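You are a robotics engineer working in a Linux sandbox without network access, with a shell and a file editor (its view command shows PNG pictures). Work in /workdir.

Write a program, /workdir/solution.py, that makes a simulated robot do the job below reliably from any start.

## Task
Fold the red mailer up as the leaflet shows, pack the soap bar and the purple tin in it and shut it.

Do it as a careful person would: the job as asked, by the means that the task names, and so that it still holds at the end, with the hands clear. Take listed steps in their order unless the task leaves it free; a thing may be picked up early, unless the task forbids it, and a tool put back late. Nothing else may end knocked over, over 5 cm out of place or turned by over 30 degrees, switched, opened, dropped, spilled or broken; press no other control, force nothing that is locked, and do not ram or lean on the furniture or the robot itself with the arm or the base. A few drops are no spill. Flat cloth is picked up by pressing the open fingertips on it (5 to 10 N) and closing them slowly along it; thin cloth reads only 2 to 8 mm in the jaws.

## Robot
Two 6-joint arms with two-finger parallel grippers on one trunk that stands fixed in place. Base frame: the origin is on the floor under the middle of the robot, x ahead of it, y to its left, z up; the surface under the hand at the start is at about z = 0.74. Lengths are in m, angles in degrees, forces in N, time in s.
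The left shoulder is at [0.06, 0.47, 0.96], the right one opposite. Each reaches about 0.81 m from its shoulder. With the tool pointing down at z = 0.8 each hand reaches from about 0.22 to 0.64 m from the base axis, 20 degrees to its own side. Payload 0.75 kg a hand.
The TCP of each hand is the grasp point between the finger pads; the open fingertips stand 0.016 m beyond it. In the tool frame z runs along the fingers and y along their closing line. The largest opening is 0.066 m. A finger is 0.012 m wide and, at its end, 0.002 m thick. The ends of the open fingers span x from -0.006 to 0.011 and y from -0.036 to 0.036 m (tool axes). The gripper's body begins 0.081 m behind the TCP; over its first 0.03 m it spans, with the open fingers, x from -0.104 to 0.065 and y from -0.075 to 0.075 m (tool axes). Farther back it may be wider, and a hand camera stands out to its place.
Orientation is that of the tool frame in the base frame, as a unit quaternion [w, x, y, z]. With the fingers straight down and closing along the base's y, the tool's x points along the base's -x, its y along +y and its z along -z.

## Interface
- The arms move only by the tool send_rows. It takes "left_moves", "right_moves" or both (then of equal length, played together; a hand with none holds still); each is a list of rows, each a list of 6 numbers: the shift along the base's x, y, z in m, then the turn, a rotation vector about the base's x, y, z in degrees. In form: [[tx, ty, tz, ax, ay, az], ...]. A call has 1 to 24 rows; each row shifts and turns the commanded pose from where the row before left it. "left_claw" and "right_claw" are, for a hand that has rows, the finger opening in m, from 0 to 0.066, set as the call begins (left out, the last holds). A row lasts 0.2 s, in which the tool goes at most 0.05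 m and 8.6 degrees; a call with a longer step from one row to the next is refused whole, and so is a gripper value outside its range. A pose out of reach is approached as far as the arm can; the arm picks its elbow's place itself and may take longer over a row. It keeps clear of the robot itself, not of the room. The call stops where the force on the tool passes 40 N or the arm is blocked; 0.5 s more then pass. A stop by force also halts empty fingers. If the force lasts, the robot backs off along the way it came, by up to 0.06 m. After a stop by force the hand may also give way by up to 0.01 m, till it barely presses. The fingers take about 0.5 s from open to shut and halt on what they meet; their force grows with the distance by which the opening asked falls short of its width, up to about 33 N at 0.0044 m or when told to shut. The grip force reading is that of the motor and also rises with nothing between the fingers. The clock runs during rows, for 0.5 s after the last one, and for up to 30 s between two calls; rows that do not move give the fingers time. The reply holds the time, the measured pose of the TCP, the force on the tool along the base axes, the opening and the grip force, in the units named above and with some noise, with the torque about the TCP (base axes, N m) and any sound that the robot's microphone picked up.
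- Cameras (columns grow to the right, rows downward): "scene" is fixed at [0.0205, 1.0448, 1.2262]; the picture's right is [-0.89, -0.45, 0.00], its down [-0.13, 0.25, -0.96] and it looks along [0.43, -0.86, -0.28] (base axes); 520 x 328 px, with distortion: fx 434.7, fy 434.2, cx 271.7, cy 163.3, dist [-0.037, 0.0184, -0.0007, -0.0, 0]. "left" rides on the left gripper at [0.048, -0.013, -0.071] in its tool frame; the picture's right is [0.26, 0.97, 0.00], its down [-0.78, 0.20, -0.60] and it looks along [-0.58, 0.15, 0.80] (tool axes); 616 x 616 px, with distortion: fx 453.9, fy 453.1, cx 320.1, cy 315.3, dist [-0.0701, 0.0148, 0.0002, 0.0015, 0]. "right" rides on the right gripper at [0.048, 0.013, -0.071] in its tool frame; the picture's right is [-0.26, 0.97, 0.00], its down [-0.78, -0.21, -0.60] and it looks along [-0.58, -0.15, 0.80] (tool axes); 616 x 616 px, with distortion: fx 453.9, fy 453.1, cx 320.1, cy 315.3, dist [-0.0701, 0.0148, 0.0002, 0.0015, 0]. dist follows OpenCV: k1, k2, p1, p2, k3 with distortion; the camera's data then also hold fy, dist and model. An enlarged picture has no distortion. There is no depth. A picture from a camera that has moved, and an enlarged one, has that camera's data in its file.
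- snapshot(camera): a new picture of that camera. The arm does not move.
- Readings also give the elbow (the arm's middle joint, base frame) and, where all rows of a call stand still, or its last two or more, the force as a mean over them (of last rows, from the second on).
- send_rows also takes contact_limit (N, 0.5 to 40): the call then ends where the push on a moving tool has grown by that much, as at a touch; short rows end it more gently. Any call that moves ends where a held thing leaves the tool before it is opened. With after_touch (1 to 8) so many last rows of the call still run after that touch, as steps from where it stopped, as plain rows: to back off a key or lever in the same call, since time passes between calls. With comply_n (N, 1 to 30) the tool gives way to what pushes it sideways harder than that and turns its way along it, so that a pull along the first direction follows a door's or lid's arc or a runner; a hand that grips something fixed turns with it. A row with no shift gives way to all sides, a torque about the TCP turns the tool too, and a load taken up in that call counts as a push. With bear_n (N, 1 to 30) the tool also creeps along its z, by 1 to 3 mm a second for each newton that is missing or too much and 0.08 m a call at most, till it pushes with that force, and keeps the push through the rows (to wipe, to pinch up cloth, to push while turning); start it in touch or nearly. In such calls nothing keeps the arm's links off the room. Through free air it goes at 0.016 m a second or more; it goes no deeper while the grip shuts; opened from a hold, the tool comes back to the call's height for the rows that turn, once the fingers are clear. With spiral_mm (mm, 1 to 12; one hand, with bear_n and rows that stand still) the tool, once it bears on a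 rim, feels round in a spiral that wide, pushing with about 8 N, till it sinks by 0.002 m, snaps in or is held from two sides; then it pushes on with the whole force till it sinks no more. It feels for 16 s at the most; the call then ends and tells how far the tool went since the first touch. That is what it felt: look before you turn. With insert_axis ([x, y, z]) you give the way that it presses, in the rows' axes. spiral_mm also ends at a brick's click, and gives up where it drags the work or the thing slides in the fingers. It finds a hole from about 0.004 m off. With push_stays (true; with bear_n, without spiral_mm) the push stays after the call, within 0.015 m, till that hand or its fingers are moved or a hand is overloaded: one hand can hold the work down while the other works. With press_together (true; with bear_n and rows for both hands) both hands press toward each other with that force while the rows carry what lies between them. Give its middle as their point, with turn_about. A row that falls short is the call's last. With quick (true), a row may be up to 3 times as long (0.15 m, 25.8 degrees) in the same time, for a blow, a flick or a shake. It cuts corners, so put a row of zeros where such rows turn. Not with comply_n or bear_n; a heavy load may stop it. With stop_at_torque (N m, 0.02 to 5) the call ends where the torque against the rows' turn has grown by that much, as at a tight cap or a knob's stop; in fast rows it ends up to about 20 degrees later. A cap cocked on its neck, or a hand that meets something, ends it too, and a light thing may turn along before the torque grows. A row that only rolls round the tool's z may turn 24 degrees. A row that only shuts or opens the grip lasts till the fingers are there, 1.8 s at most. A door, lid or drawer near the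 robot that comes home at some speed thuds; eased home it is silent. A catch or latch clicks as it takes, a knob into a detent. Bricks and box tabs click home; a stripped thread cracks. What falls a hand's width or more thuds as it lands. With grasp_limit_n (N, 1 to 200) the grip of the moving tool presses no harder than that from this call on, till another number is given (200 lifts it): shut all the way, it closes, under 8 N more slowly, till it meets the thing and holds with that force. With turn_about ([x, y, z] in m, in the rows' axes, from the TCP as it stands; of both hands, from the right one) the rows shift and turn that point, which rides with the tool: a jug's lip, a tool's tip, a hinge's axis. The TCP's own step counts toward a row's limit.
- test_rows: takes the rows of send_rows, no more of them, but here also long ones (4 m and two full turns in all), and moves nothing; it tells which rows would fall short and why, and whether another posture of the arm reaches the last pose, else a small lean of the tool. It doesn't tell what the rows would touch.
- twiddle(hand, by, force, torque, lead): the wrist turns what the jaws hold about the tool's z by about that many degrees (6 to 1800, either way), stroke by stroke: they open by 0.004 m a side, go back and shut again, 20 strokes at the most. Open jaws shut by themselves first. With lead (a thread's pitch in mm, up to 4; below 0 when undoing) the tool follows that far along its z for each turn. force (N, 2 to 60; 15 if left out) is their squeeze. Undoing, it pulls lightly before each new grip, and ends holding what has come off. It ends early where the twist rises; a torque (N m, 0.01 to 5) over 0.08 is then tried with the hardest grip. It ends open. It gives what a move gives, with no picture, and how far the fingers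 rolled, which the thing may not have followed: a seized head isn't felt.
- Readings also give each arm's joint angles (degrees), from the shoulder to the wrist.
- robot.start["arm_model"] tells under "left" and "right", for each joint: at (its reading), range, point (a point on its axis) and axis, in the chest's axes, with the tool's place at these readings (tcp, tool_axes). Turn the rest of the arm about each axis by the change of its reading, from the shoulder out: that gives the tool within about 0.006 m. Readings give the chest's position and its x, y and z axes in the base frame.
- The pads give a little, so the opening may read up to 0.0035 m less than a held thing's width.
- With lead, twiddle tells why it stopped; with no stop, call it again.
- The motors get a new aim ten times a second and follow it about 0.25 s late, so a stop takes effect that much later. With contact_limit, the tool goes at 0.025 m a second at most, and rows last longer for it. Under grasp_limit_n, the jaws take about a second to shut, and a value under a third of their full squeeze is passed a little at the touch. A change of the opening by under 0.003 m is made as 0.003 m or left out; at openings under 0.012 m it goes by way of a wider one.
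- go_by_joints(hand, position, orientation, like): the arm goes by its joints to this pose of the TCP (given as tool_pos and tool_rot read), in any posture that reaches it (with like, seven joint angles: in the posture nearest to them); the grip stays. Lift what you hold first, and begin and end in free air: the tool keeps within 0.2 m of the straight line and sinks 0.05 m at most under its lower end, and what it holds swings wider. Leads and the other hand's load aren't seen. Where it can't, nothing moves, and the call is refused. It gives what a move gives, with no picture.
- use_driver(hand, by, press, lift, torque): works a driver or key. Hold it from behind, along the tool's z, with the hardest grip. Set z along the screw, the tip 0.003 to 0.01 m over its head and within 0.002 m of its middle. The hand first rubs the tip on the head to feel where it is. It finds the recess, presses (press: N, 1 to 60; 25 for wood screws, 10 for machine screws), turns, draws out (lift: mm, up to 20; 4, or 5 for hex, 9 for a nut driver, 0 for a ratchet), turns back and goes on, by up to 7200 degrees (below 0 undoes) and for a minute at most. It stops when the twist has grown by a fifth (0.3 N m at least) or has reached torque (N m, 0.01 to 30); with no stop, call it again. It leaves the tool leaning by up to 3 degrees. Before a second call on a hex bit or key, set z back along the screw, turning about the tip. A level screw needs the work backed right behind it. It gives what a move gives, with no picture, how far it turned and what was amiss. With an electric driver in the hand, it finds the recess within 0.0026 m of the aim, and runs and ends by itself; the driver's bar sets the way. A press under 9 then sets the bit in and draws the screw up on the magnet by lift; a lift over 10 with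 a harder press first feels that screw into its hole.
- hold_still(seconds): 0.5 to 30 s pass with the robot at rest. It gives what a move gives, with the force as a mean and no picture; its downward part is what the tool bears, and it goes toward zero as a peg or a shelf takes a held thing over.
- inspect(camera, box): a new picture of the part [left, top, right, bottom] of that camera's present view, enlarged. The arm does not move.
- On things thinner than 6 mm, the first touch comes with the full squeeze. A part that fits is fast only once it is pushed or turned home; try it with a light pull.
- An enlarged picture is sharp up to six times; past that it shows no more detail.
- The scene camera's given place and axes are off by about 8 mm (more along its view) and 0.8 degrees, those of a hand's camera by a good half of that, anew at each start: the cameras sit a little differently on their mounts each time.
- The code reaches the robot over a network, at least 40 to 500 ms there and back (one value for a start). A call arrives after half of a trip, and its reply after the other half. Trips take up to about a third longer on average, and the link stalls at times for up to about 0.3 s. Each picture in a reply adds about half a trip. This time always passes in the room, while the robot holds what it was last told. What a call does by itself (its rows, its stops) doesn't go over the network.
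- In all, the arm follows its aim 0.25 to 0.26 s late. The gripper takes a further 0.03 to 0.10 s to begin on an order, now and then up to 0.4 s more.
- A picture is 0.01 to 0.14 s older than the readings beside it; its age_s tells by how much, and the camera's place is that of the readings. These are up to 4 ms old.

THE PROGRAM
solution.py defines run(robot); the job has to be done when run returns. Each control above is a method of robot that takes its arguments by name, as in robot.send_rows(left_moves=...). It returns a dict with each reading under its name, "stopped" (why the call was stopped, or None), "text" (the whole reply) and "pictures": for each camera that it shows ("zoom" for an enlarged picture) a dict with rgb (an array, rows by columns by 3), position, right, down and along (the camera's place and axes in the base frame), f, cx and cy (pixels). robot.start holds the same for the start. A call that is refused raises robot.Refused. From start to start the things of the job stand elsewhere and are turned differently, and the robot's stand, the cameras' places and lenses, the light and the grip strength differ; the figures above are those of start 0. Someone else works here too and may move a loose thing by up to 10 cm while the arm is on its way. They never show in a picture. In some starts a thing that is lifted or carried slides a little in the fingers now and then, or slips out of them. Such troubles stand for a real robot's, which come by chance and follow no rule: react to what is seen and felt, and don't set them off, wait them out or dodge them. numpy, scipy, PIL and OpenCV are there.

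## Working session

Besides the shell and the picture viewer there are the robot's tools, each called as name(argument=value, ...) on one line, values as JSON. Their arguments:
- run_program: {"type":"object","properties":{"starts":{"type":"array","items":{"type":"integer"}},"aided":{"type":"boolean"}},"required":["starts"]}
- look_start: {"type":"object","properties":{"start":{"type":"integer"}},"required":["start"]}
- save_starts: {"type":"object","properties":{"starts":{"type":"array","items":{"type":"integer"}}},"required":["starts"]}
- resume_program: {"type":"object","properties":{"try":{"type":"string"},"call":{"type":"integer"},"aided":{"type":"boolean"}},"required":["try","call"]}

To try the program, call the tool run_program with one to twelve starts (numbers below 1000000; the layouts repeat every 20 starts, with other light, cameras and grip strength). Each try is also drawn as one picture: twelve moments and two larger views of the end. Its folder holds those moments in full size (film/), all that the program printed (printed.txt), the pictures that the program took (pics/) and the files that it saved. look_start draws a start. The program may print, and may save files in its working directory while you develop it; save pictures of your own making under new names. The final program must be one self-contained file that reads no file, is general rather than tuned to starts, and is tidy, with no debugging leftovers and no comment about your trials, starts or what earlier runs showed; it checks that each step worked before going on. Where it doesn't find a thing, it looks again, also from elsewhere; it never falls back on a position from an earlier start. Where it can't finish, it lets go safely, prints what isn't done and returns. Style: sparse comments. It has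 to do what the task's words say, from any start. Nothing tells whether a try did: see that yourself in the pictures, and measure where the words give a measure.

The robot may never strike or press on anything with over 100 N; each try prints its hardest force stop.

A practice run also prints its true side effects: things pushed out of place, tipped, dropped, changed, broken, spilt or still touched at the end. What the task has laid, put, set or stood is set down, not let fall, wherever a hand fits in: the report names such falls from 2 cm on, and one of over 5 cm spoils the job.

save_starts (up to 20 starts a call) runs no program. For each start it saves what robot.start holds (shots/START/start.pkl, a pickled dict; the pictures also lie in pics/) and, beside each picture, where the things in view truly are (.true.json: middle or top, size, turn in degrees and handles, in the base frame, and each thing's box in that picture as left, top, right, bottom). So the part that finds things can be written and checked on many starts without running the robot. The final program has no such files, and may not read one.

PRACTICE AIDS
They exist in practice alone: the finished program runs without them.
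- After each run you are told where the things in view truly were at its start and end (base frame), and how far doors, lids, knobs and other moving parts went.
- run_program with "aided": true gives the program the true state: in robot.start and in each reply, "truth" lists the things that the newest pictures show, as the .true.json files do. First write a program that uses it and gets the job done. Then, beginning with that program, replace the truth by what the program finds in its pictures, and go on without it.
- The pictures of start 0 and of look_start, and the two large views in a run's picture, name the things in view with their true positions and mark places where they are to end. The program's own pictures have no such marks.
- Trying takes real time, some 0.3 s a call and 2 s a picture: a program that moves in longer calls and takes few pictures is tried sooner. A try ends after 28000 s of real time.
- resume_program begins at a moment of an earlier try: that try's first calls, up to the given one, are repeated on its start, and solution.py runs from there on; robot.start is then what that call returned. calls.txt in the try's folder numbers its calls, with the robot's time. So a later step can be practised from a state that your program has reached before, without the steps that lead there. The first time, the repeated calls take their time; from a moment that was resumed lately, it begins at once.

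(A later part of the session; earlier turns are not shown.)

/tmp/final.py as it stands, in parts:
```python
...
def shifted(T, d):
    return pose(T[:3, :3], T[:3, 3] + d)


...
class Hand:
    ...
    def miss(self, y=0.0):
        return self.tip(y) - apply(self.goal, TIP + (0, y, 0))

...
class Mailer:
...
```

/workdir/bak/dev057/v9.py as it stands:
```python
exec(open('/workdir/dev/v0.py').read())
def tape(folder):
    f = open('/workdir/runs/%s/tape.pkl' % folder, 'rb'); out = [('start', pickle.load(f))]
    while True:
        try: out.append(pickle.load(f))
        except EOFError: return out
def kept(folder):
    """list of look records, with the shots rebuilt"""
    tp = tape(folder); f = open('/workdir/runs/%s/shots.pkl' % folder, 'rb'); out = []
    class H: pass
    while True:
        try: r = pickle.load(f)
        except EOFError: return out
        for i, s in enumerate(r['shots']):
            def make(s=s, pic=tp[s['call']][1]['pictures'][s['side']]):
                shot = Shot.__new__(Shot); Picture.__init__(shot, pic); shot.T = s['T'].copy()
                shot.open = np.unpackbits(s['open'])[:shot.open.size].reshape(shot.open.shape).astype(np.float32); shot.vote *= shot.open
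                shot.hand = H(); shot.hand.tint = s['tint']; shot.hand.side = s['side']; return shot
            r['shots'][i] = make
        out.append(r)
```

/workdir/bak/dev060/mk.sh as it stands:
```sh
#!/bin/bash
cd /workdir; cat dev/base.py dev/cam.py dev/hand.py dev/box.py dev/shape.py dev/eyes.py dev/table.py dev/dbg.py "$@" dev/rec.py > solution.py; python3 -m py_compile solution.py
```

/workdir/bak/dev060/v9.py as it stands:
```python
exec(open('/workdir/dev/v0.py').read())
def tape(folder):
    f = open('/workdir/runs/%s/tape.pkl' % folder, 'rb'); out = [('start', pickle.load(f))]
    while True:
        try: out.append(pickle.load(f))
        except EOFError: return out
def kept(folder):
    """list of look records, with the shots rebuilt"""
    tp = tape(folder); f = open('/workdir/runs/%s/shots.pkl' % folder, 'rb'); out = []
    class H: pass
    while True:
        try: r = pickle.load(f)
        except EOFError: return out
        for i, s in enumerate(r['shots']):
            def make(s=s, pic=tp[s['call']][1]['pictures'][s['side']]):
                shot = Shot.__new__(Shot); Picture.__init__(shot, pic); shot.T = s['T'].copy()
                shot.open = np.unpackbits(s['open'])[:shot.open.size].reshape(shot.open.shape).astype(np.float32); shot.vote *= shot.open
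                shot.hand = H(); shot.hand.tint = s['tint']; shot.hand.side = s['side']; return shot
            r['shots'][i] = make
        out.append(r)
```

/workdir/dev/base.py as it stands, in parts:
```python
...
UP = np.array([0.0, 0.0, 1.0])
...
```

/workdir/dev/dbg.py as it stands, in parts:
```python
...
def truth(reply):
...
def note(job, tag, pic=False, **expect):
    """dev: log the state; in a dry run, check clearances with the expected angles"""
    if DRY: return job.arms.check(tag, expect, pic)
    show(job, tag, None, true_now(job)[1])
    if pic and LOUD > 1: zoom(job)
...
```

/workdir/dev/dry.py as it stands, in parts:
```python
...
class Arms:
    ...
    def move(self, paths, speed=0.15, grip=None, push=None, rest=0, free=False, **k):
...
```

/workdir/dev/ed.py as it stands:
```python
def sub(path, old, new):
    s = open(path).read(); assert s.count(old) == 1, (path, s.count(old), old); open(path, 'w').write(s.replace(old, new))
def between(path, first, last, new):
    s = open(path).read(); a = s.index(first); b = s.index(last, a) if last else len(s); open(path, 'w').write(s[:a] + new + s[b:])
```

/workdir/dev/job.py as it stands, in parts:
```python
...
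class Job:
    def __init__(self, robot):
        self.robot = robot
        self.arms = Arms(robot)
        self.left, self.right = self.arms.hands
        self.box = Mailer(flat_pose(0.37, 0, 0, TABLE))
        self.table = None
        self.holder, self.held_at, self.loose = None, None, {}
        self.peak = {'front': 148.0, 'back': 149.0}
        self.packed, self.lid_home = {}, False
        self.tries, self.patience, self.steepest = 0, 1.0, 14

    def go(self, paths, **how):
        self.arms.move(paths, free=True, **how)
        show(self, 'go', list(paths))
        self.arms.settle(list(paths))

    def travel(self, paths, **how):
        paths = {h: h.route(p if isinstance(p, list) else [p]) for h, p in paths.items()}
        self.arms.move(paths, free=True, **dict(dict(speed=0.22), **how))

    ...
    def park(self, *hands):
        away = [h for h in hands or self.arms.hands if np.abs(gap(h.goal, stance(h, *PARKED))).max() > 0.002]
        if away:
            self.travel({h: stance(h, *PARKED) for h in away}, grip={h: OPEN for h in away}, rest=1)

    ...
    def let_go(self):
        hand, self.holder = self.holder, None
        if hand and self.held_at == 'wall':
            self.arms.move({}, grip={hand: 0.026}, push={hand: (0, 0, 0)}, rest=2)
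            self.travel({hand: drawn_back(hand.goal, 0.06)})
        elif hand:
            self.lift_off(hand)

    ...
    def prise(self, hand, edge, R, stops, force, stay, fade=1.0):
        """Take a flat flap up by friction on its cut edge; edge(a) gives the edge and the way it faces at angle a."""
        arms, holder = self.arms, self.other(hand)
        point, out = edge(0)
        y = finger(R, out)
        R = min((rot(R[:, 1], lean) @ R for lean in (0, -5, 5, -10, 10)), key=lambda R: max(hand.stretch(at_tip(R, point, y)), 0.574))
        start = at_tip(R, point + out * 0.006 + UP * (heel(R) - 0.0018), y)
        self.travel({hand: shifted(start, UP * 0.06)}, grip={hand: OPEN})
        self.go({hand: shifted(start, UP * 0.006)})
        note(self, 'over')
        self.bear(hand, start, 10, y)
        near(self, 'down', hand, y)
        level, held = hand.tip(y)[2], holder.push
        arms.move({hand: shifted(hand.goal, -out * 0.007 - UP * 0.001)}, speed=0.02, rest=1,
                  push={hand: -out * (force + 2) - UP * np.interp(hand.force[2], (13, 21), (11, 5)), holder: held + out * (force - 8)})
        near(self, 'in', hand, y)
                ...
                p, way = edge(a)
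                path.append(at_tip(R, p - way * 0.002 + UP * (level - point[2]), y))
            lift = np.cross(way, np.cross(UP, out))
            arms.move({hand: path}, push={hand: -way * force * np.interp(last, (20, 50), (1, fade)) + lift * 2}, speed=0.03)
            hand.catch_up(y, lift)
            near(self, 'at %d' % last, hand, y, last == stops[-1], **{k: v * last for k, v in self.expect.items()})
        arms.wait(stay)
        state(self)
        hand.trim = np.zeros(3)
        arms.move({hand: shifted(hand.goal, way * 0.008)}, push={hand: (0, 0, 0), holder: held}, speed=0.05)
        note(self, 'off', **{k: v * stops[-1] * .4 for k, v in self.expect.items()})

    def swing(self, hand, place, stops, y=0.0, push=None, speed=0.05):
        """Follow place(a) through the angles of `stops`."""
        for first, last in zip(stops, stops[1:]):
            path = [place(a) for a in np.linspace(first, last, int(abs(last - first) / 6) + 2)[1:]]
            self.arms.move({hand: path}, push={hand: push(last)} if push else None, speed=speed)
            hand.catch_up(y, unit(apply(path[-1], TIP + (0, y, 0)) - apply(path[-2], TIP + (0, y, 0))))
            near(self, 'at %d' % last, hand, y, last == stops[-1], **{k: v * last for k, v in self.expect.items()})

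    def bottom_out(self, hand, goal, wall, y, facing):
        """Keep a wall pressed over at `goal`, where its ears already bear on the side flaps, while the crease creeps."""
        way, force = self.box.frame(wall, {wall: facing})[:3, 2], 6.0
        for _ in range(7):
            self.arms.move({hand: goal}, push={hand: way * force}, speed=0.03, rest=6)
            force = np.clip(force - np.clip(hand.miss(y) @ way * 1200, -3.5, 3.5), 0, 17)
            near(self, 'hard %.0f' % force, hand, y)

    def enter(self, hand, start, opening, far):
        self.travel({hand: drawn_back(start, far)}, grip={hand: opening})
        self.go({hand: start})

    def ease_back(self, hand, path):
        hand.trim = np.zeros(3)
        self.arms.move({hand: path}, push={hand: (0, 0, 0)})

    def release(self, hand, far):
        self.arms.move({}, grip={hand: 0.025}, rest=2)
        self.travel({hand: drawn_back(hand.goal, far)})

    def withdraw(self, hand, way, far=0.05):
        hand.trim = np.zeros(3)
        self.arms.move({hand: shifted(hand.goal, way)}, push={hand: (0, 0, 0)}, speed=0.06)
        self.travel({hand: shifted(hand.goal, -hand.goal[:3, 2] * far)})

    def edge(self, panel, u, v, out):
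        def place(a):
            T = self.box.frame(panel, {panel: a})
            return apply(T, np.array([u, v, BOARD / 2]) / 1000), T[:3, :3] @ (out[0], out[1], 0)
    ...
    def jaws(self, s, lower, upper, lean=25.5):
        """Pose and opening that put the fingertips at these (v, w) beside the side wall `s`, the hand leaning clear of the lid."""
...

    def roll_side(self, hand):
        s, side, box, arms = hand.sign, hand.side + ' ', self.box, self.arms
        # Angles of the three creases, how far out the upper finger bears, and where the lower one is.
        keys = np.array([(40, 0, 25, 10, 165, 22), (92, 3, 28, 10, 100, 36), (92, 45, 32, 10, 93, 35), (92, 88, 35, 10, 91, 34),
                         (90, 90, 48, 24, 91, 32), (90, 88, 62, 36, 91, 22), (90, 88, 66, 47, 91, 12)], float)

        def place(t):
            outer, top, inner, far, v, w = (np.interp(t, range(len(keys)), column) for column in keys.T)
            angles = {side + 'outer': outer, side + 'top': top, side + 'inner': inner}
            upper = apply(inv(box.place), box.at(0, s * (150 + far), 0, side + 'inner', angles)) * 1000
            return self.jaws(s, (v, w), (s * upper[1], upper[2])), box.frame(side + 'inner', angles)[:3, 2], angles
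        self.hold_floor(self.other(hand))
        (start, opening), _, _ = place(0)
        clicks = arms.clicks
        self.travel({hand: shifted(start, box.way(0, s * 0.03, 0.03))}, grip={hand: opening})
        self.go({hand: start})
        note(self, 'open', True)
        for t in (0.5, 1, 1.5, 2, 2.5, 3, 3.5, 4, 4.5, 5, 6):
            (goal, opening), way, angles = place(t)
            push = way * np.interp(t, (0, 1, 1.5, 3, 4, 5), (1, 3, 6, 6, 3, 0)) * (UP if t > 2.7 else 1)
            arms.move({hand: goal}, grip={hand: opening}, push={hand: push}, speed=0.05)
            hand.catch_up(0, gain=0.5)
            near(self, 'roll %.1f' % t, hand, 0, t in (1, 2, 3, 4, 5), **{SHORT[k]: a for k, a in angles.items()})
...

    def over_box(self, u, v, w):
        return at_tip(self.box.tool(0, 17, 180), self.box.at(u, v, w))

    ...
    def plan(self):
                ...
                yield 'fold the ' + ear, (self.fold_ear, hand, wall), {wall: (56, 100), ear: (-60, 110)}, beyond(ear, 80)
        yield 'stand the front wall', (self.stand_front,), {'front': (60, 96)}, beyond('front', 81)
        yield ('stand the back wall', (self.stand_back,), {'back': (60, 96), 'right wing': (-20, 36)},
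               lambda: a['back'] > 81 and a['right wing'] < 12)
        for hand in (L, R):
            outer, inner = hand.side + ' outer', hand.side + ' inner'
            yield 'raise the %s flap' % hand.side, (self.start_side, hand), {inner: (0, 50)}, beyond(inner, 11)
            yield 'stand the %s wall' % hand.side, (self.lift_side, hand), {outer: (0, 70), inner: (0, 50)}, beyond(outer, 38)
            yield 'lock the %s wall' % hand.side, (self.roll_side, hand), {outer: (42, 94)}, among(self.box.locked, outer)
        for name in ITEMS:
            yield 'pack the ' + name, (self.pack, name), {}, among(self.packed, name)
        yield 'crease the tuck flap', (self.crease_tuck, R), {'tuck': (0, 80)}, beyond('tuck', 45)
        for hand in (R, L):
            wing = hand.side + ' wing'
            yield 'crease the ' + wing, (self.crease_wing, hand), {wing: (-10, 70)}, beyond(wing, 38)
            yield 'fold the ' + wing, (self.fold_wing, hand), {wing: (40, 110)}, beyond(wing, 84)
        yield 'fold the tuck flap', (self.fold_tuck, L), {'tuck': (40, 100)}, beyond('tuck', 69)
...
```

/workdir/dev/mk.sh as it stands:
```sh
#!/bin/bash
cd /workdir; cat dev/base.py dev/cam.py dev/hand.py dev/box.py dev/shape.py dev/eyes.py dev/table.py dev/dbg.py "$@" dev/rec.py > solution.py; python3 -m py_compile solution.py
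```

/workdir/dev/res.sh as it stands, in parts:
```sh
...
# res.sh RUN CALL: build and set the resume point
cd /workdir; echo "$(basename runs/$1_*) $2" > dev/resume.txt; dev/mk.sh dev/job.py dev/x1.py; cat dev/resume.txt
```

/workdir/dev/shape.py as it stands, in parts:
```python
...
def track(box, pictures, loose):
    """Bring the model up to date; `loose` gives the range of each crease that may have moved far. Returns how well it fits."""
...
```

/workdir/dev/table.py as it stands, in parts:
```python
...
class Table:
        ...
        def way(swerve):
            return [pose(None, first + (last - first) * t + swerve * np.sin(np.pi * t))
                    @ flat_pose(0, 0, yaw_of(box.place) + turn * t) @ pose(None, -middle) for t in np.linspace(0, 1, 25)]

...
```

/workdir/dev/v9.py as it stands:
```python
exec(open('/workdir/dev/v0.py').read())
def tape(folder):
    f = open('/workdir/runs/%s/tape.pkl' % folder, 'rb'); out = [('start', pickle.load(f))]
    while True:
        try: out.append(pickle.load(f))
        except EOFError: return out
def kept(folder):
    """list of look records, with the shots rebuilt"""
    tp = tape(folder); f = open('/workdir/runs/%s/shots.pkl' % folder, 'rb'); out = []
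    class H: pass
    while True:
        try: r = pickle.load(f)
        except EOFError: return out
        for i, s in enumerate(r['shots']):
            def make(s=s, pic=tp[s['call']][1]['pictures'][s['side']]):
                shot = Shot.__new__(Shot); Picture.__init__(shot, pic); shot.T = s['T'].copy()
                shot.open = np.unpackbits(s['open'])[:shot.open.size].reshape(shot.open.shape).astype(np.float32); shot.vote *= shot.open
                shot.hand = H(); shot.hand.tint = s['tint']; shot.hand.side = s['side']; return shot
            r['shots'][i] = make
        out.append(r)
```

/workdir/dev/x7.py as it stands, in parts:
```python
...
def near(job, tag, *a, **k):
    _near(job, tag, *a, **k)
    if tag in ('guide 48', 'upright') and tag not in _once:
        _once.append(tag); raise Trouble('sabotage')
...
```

```bash
cd /workdir && python3 - <<'EOF'
import sys; sys.path.insert(0,'dev')
from ed import *
J='dev/job.py'
sub(J,"""    def roll_side(self, hand):
        s, side, box, arms = hand.sign, hand.side + ' ', self.box, self.arms
        # Angles""","""    def roll_over(self, hand):
        \"\"\"Roll the inner wall over the ears with one finger, while the other keeps the outer wall upright.\"\"\"
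        s, side, box, arms = hand.sign, hand.side + ' ', self.box, self.arms
        # Angles""")
sub(J,"""        clicks = arms.clicks
        self.travel({hand: shifted(start""","""        self.travel({hand: shifted(start""")
between(J,"""        hand.trim = np.zeros(3)
        for again in range(3):""","    def over_box","""        hand.trim = np.zeros(3)

    def press_home(self, hand):
        \"\"\"Pinch the doubled side wall and push it down, easing the grip so that its tabs can drop into the slots.\"\"\"
        s, box, arms = hand.sign, self.box, self.arms
        start, opening, clicks = hand.goal, hand.opening, arms.clicks
        for again in range(3):
            if again:
                arms.move({hand: start}, grip={hand: opening}, rest=2)
            for width, lean in ((22, 25.5), (16, 25.5), (11, 24), (0, 22.5)):
                pinch = self.jaws(s, (90, 14 - again), (90 - max(width, 10), 14 - again), lean)[0]
                arms.move({hand: pinch}, grip={hand: width / 1000}, rest=2)
                near(self, 'pinch', hand, 0, width == 0, **{hand.side[0] + 'T': 90, hand.side[0] + 'I': 90})
            if hand.width < 0.014:
                break
        for limit in (8, 5, 3):
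            arms.move({hand: shifted(hand.goal, -UP * 0.003)}, grip={hand: 0}, push={hand: -UP * 14}, rest=3, grasp_limit_n=limit)
            near(self, 'ease %d' % limit, hand, 0, True)
            if arms.clicks > clicks:
                break
        self.ease_back(hand, shifted(hand.goal, UP * (hand.miss()[2] + 0.001)))
        arms.move({}, grip={hand: 0.025}, rest=3, grasp_limit_n=200)
        near(self, 'open', hand, 0, True)
        self.travel({hand: [shifted(hand.goal, box.way(0, 0, 0.03)), shifted(hand.goal, box.way(-0.018, 0, 0.07))]})
        note(self, 'off', True)

    def lock_side(self, hand):
        \"\"\"A side wall is locked when its tabs click, or when it stays up by itself both before and after being pressed home.\"\"\"
        side, box, clicks = hand.side + ' ', self.box, self.arms.clicks
        home = {side + 'outer': 90, side + 'top': 81, side + 'inner': 98, side + 'front ear': 90, side + 'back ear': 90}
        if self.tries == 1 or box.angle[side + 'outer'] < 85:
            self.pressed = False
            self.roll_over(hand)
            self.press_home(hand)
            locked = self.arms.clicks > clicks
        elif self.pressed:
            locked = True
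        else:
            box.angle.update(home)
            self.let_go()
            self.park()
            start, opening = self.jaws(hand.sign, (98, 14), (72, 14))
            self.travel({hand: shifted(start, box.way(-0.018, 0, 0.07))}, grip={hand: opening})
            self.go({hand: [shifted(start, UP * 0.03), start]}, speed=0.06)
            note(self, 'astride', True)
            self.pressed = True
            self.press_home(hand)
            locked = self.arms.clicks > clicks
            box.angle.update({side + 'top': 56, side + 'inner': 36})
        if locked:
            box.angle.update(home)
            box.locked |= set(home)

""")
sub(J,"(self.roll_side, hand)","(self.lock_side, hand)")
sub(J,"self.packed, self.lid_home = {}, False","self.packed, self.pressed, self.lid_home = {}, False, False")
EOF
cat dev/x1.py dev/x6.py dev/x7.py; sed -n 70,102p dev/dbg.py; cat dev/dry.py
```

```text
def run(robot):
    global JOB, LOUD
    LOUD = 1
    JOB = job = Job(robot); L, R = job.arms.hands
    def begin():
        if DRY:
            job.box.place = flat_pose(*WHERE, .74); job.table = pickle.load(open('/tmp/table%s.pkl' % os.environ.get('TB', '0'), 'rb'))[1]; job.table.work = job.box.place
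            job.lies_inside = lambda *a: False; job.shots = lambda *a: []; job.in_place = lambda *a: True; job.holds = lambda h: True
            job.table.items = {'soap bar': flat_pose(.62, .2, 0, .74), 'purple tin': flat_pose(.64, -.25, 30, .74)}
            globals()['find_item'] = lambda shots, name, within: job.table.items[name]
            for k in ('checked', 'judge', 'track'): globals()[k] = lambda *a: 1
            job.park(); job.arms.trace = []
        else: job.survey()
    def todo():
        yield begin
        for step in job.plan(): yield lambda: job.do(*step)
    try: stages(job, todo())
    finally: job.finish()
    note(job, "end", True)
WHERE = eval(os.environ.get('WHERE', '(.365, 0, -7)'))
_plan = Job.plan
def _short(self):
    for step in _plan(self):
        yield step
        if step[0] == 'lock the right wall': return
Job.plan = _short
_near = near; _once = []
def near(job, tag, *a, **k):
    _near(job, tag, *a, **k)
    if tag in ('guide 48', 'upright') and tag not in _once:
        _once.append(tag); raise Trouble('sabotage')
_best = Job.best_grasp; _n = []
def _b(self, *a):
    _n.append(1)
    return None if len(_n) <= 2 else _best(self, *a)
Job.best_grasp = _b
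_track = track
def track(box, shots, loose):
    share = _track(box, shots, loose)
    if JOB.stage == 'crease the tuck flap' and 'low' not in _once:
        _once.append('low'); return 0.4
    return share
def stages(job, todo):
    """dev: run the stages, saving a checkpoint after each; on a resume go on from the checkpoint"""
    first = 0
    if not DRY and REC.saved:
        first, hands, box, more = REC.saved
        for h, d in zip(job.arms.hands, hands): h.__dict__.update(d)
        job.box.__dict__.update(box); job.__dict__.update(more); job.table = Table.__new__(Table); job.table.__dict__.update(more['table']); job.arms.reply = dict(text='', stopped=None); REC.things.update(more['things']); job.holder = job.holder and getattr(job, job.holder)
    for i, f in enumerate(todo):
        if i < first: continue
        f()
        if not DRY:
            more = {k: v for k, v in job.__dict__.items() if k not in ('robot', 'arms', 'left', 'right', 'box')}; more['table'] = job.table.__dict__; more['things'] = REC.things; more['holder'] = job.holder and job.holder.side
            pickle.dump((i + 1, [{k: v for k, v in h.__dict__.items() if k != 'chain'} for h in job.arms.hands], job.box.__dict__, more), open('ck%d.pkl' % REC.n, 'wb'))
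            log('==== ck', i, getattr(job, 'stage', ''), 't=%d' % job.arms.reply.get('time', 0), 'cpu=%d' % __import__('time').process_time())

KEPT = open('shots.pkl', 'wb')
def keep(job, shots):
    """dev: store the shots with what the program believed and the truth"""
    n = REC.n
    pickle.dump(dict(n=n, stage=getattr(job, 'stage', ''), place=job.box.place, angle=dict(job.box.angle), truth=list(REC.things.values()), G=getattr(job, 'G', None), loose=getattr(job, 'loose', {}),
        shots=[dict(side=s.hand.side, call=n - len(shots) + 1 + i, T=s.T, open=np.packbits(s.open > 0), tint=getattr(s.hand, 'tint', None)) for i, s in enumerate(shots)]), KEPT); KEPT.flush()
def checked(job, name, seen):
    t = REC.things.get(name); t = t and job.G @ flat_pose(t['centre'][0], t['centre'][1], t['yaw'], t['centre'][2] - .009); was = job.table.items[name]
    f = lambda P: 'none' if P is None else '%s %.0f' % (sv(P[:3, 3], 3), yaw_of(P) % 180)
    log('item', name, 'was', f(was), 'seen', f(seen), 'true', f(t))
def judge(job, share, tag='LOOK'):
    s, A = '', {}
    if REC.fresh:
        B = truth(dict(truth=REC.fresh))[0]; A = truth(dict(truth=list(REC.things.values())))[1]
        if not hasattr(job, 'G'): job.G = job.box.place @ inv(B); log('gauge', sv((job.box.place - B)[:2, 3] * 1000), yaw_of(job.G))
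        if B is not None: d = inv(job.box.place) @ job.G @ B; s = 'err %s %.1f' % (sv(d[:2, 3] * 1000, 0), yaw_of(d))
    a = job.box.angle; loose = getattr(job, 'loose', {}) if tag == 'LOOK' else {}
    log(tag, '%.2f' % share, sv(job.box.place[:2, 3], 3), '%.1f' % yaw_of(job.box.place), s, ' '.join('%s=%.0f' % (v, a[k]) + ('/%.0f' % A[k] if k in A and abs(A[k] - a[k]) > 1.5 else '') for k, v in SHORT.items() if k in loose or tag == 'LOOK' and k in A and abs(A[k] - a[k]) > 4))
# dry run: python3 dev/dry.py files... ; checks reach and clearances between notes
import sys, os, types
exec(open('/workdir/dev/geom.py').read())
os.chdir('/tmp')
for f in ['dev/box.py', 'dev/shape.py', 'dev/eyes.py', 'dev/table.py', 'dev/dbg.py'] + [a for a in sys.argv[1:] if a.endswith('.py')]: exec(open('/workdir/' + f).read())
ONLY = [a for a in sys.argv[1:] if not a.endswith('.py') and not a.isdigit()]; FROM = max([int(a) for a in sys.argv[1:] if a.isdigit()] + [0]); STAGE = 0
DRY = True; Job.press = lambda *a, **k: None; Hand.catch_up = lambda *a, **k: None; IMG = []; POSES = []
LONG = {v: k for k, v in SHORT.items()}
def log(*a):
    if a[0] == "TROUBLE": print(*a)
    if a[0] == 'STEP' and STAGE >= FROM and STAGE <= UPTO: print('--', STAGE, *a[1:])
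UPTO = int(os.environ.get('UPTO', 99))
def state(*a, **k): pass
def zoom(*a, **k): pass
def show(*a, **k): pass
def stages(job, todo):
    global STAGE
    for STAGE, f in enumerate(todo):
        if STAGE <= UPTO: f()
class Arms:
    _c = 0
    @property
    def clicks(self):
        Arms._c += 1; return Arms._c
    def __init__(self, robot):
        self.robot = robot
        self.left, self.right = (Hand(robot.start, s) for s in SIDES); self.hands = (self.left, self.right); self.trace = []; self.was = {}; self.reply = {}
    def move(self, paths, speed=0.15, grip=None, push=None, rest=0, free=False, **k):
        paths = {h: [h.goal] + (p if isinstance(p, list) else [p]) for h, p in paths.items()}
        for h, w in (grip or {}).items(): h.opening = h.width = w
        marks = {h: np.cumsum([0] + [max(np.linalg.norm(gap(a, b)[:3]) / .015, np.degrees(np.linalg.norm(gap(a, b)[3:])) / 6, 1e-6) for a, b in zip(p, p[1:])]) for h, p in paths.items()}
        n = int(np.ceil(max([m[-1] for m in marks.values()] + [1])))
        for t in np.arange(1, n + 1) / n:
            for h, p in paths.items():
                s = np.interp(t * marks[h][-1], marks[h], np.arange(len(p))); i = min(int(s), len(p) - 2)
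                h.goal = blend(p[i], p[i + 1], s - i)
                q, h.short = h.chain.solve(h.goal, h.q_goal + h.offset); h.dq = np.abs(q - h.offset - h.q_goal).max(); h.q = h.q_goal = q - h.offset
            POSES.extend((STAGE, JOB.stage if hasattr(JOB, 'stage') else '', h.side, inv(JOB.box.place) @ h.goal, h.q + h.offset) for h in paths if t == 1 or not free)
            self.trace.append({h.side: (h.goal, h.opening, h.q + h.offset, getattr(h, 'short', 0), getattr(h, 'dq', 0), h in paths) for h in self.hands})
        return True
    def settle(self, *a, **k): pass
    def wait(self, *a, **k): pass
    def take(self, *a): pass
    def check(self, tag, expect, pic):
        box = JOB.box; now = {SHORT[k]: v for k, v in box.angle.items()}; now.update({k: v for k, v in self.was.items() if k in expect}); end = dict(now, **expect)
        tr, self.trace = self.trace, []; self.was.update(expect)
        for k, v in expect.items(): box.angle[LONG[k]] = v
        if not tr or STAGE < FROM or (ONLY and not any(str(tag).startswith(o) for o in ONLY)): return
        worst = {}; FING = {}
        def low(k, c):
            if k not in worst or c[0] < worst[k][0]: worst[k] = c
        for i, st in enumerate(tr):
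            t = (i + 1) / len(tr); a = {k: now[k] + (end[k] - now[k]) * t for k in now}; bp = box_parts(box.place, a); P = {}
            for s, (T, w, q, miss, dq, moved) in st.items():
                P[s] = hand_parts(T, w, s, q)[0]; c = s[0]
                fing = {k: v for k, v in P[s].items() if k[:2] in ('f+', 'f-')}
                low(c + ' body', clear({k: v for k, v in P[s].items() if k not in fing}, bp, far=.03) + ('%.1f' % t,))
                for y in bp:
                    if y == 'floor' or (y[1:] == 'O' and a[y] == 0) or y[1:] in ('t1', 't2'): continue
                    d = clear(fing, {y: bp[y]}, far=.006)
                    if d[1]: FING[c] = dict(FING.get(c, {}), **{y: min(d[0], FING.get(c, {}).get(y, 1))})
                z, k = min((v[:, 2].min() - .74, k) for k, v in P[s].items() if k[:2] not in ('f+', 'f-')); low(c + ' table', (min(z, .03), k, '', '%.1f' % t))
                low(c + ' plat', clear(P[s], {'p': boxpts((-.2, .165), (-.38, .38), (.6, .85))}, far=.03) + ('%.1f' % t,))
                if miss > .001: low(c + ' MISS', (-miss, '', '', '%.1f' % t))
                if abs(q[4]) < 15: low(c + ' q5', (abs(q[4]) / 1000, '', '', '%.1f' % t))
                if dq > 15: low(c + ' dq', (-dq / 1000, '', '', '%.1f' % t))
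                m = np.minimum(q - CH[s].range[:, 0], CH[s].range[:, 1] - q); m[2] -= 15
                if m.min() < 6: low(c + ' lim', (m.min() / 1000, 'q%d' % (m.argmin() + 1), '', '%.1f' % t))
            low('hands', clear(P['left'], P['right'], far=.03) + ('%.1f' % t,))
        print('%-10s' % str(tag), *['%s[%s]' % (c, ' '.join('%s%+.0f' % (y, d * 1000) for y, d in v.items())) for c, v in FING.items()], '; '.join('%s %.0f %s-%s@%s' % (k, c[0] * 1000, c[1], c[2], c[3]) for k, c in worst.items() if c[0] < .0299), '| q', *[np.round(st[s][2]).astype(int).tolist() for s in SIDES if st[s][5]])
        if pic: IMG.extend(scene(box.place, end, {s: st[s][:2] for s in SIDES}, str(tag), size=(400, 300), span=.55, views=VIEWS))
VIEWS = ((-.7, -.5, .45), (0, -1, .02), (-1, 0, .02), (0, 0, 1))
robot = types.SimpleNamespace(start=START, Refused=KeyError, hold_still=lambda **k: None)
run(robot)
if IMG: save(IMG, len(VIEWS))
pickle.dump(POSES, open('/tmp/poses.pkl', 'wb'))
```

```bash
cd /workdir && cat > /tmp/f3.py <<'EOF'
exec(open('/workdir/dev/v9.py').read())
import multiprocessing as mp
def one(folder):
    out=[]
    try: K = kept(folder)
    except Exception as e: return out
    for r in K:
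        if not r['stage'].startswith('lock the') or len(r['shots'])!=2 or not r['loose']: continue
        side=r['stage'].split()[2]+' '
        A=truth(dict(truth=r['truth']))[1]
        box=Mailer(r['place']); box.angle=dict(r['angle'])
        box.angle.update({side+'outer':54, side+'top':56, side+'inner':36})
        sh=track(box,[m() for m in r['shots']],{side+'outer':(42,94)})
        out.append('%s%d/%d(%.2f)'%(side[0],box.angle[side+'outer'],A.get(side+'outer',-1),sh))
    return [folder]+out
if __name__=='__main__':
    F=sorted(x.split('/')[-1] for x in glob.glob('/workdir/runs/05[567]_*'))
    with mp.Pool(2) as p:
        for r in p.map(one,F): print(*r)
EOF
python3 /tmp/f3.py
```

```text
055_start1 l91/89(0.77) r60/52(0.73) r67/52(0.79) r67/52(0.79) r69/52(0.79) r69/52(0.79) r69/52(0.78)
055_start10 l91/89(0.78) r59/52(0.80) r57/52(0.79) r59/52(0.78) r58/52(0.78) r59/52(0.77) r59/52(0.77)
055_start11 l91/89(0.74) r92/89(0.84)
055_start12 l92/89(0.71) r92/89(0.77)
055_start13 l92/89(0.74) r92/89(0.79)
055_start14 l92/89(0.80) r72/52(0.77) r72/52(0.72) r70/52(0.75) r70/52(0.76) r71/52(0.74) r68/52(0.72)
055_start18 l92/89(0.80) r66/89(0.81) r67/89(0.80) r69/89(0.78) r52/89(0.80) r66/52(0.78) r69/88(0.74)
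055_start5 l93/89(0.83) l91/89(0.82) r92/89(0.78)
055_start6 l91/89(0.80) r59/52(0.77) r52/52(0.77) r64/52(0.72) r71/52(0.78) r64/52(0.76) r59/52(0.75)
055_start7 l91/89(0.67) r92/89(0.78)
056_start1 l92/89(0.75) r92/89(0.80)
056_start11 l91/89(0.80) r92/89(0.77)
056_start14 l92/89(0.74) r92/89(0.76)
056_start16 l91/89(0.75) r92/89(0.80)
056_start18 l92/89(0.78) r91/89(0.80)
056_start19 l92/89(0.80) r93/89(0.82)
056_start20 l91/89(0.77) r92/89(0.81)
056_start22 l91/89(0.72) r92/89(0.75)
056_start23 l92/89(0.78) r92/89(0.79)
056_start28 l92/89(0.77) r92/89(0.78)
056_start35 l91/89(0.72) r92/89(0.81)
056_start6 l91/89(0.80) r92/89(0.80)
057_start24 l91/89(0.78) r93/89(0.79)
057_start25 l92/89(0.78) r92/89(0.79)
057_start27 l92/89(0.75) r91/89(0.83)
057_start30 l91/89(0.79) r92/89(0.75)
057_start32 l92/89(0.73) r91/89(0.79)
057_start33 l92/89(0.80) r93/89(0.79)
057_start35 l91/89(0.71) r92/89(0.79)
057_start37 l91/89(0.79) r92/89(0.77)
057_start38 l91/89(0.74) r92/89(0.74)
057_start42 l92/89(0.78) r92/89(0.77)
057_start48 l92/89(0.76) r92/89(0.73)
057_start49 l92/89(0.76) r59/52(0.82) r52/52(0.80) r52/52(0.86) r52/52(0.97) r52/52(0.84) r93/89(0.74)
```

```bash
cd /workdir; cat > dev/x8.py <<'EOF'
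_take = Arms.take
def _deaf(self, reply):
    _take(self, reply); self.clicks = 0
Arms.take = _deaf
EOF
cat > /tmp/deaf.py <<'EOF'
Arms.clicks = 0
_ph = Job.press_home
def ph(self, hand):
    _ph(self, hand); self.box.angle[hand.side + ' outer'] = 90
Job.press_home = ph
EOF
cp /tmp/deaf.py dev/x9.py; UPTO=17 TB=0 python3 dev/dry.py dev/job.py dev/x1.py dev/x9.py 14 2>&1 | grep -E '^--|astride|pinch|open|off|Error|Trace|TROUBLE' | cut -c1-200 | tail -42; rm -f dev/resume.txt; dev/mk.sh dev/job.py dev/x1.py dev/x8.py; cat dev/rec.py | head -20
```

```text
-- 14 lock the left wall 
open       r body 10 rail-lid@0.0 | q [24, 35, 113, 78, 48, -47]
pinch      l[lFe+2 lBe+2 lO-2 lT+4 lI+4] l body 4 block-lid@0.5 | q [60, 37, 98, -37, 34, 82]
pinch      l[lFe+4 lBe+4 lO+0 lT+4] l body 9 block-lid@1.0 | q [59, 37, 98, -37, 34, 82]
pinch      l[lFe+4 lBe+4 lO+0 lT+4 lI+1] l body 5 block-lid@1.0 | q [59, 37, 98, -34, 34, 78]
pinch      l[lFe-2 lBe-1 lO-5 lT-1 lI-5] l body 1 block-lid@1.0 | q [58, 37, 97, -31, 35, 75]
open       l[lFe-2 lBe-1 lO-5 lT-1 lI-5] l body 1 block-lid@0.5 | q
off        l body 2 block-tuck@0.2 | q [60, 27, 99, -27, 43, 71]
-- 15 raise the right flap 
off        l body 10 rail-lid@1.0 | q [47, 25, 107, 6, 42, 49]
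-- 16 stand the right wall 
off        l body 10 rail-lid@0.1 | q [25, 6, 135, 80, 41, -34]
-- 17 lock the right wall 
open       l body 10 rail-lid@0.0 | q [30, 29, 129, 106, 39, -61]
pinch      r[rFe+2 rBe+2 rO-2 rT+4 rI+4] r body 4 block-lid@0.5 | q [63, 39, 95, -36, 43, 96]
pinch      r[rFe+4 rBe+4 rO+0 rT+4] r body 9 block-lid@1.0 | q [63, 38, 96, -36, 43, 96]
pinch      r[rFe+4 rBe+4 rO+0 rT+4 rI+1] r body 5 block-lid@1.0 | q [62, 38, 96, -34, 43, 94]
pinch      r[rFe-2 rBe-1 rO-5 rT-1 rI-5] r body 1 block-lid@1.0 | q [62, 38, 95, -32, 43, 91]
open       r[rFe-2 rBe-1 rO-5 rT-1 rI-5] r body 1 block-lid@0.5 | q
off        r body 2 block-tuck@0.2 | q [64, 29, 96, -28, 51, 88]


class Recorder:
    def __init__(self, robot):
        import shutil
        self.robot, self.Refused, self.n, self.upto = robot, robot.Refused, 0, 0
        self.start, self.saved, self.things, self.fresh = robot.start, None, {}, []
        if 'arm_model' not in robot.start or robot.start['time'] > 0.5:
            folder, upto = open('/workdir/dev/resume.txt').read().split()
            self.upto = int(upto); self.tape = open('/workdir/runs/%s/tape.pkl' % folder, 'rb')
            self.start = pickle.load(self.tape)
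            path = '/workdir/runs/%s/ck%s.pkl' % (folder, upto)
            if os.path.exists(path): self.saved = pickle.load(open(path, 'rb')); self.n = self.upto
        self.out = open('tape.pkl', 'wb'); pickle.dump(self.start, self.out)
    def see(self, r):
        self.fresh = r.get('truth', []); self.things.update({t['name']: t for t in self.fresh})
    def __getattr__(self, name):
        def call(**k):
            if name == 'test_rows': return self.robot.test_rows(**k)
            self.n += 1
```

```bash
cd /workdir && cat > dev/x9.py <<'EOF'
_ph, _ls = Job.press_home, Job.lock_side
def ph(self, hand):
    _ph(self, hand); self.box.angle[hand.side + ' outer'] = 90
def ls(self, hand):
    type(self.arms).clicks = 0; _ls(self, hand)
Job.press_home, Job.lock_side = ph, ls
EOF
UPTO=17 TB=0 python3 dev/dry.py dev/job.py dev/x1.py dev/x9.py 14 2>&1 | grep -E '^--|astride|Error|Trace|TROUBLE' | cut -c1-200 | tail -42
```

```text
-- 14 lock the left wall 
-- 14 lock the left wall 1
astride    l body 9 block-lid@1.0 | q [59, 37, 99, -38, 34, 82]
TROUBLE the soap bar was not found
TROUBLE the soap bar was not found
TROUBLE the soap bar was not found
TROUBLE the soap bar was not found
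TROUBLE the soap bar was not found
TROUBLE the soap bar was not found
TROUBLE the soap bar was not found
TROUBLE the soap bar was not found
TROUBLE the soap bar was not found
TROUBLE the soap bar was not found
TROUBLE the soap bar was not found
TROUBLE the soap bar was not found
TROUBLE the soap bar was not found
TROUBLE the soap bar was not found
TROUBLE the soap bar was not found
TROUBLE the soap bar was not found
TROUBLE the soap bar was not found
TROUBLE the soap bar was not found
TROUBLE the soap bar was not found
TROUBLE the soap bar was not found
TROUBLE the soap bar was not found
TROUBLE the soap bar was not found
Traceback (most recent call last):
```

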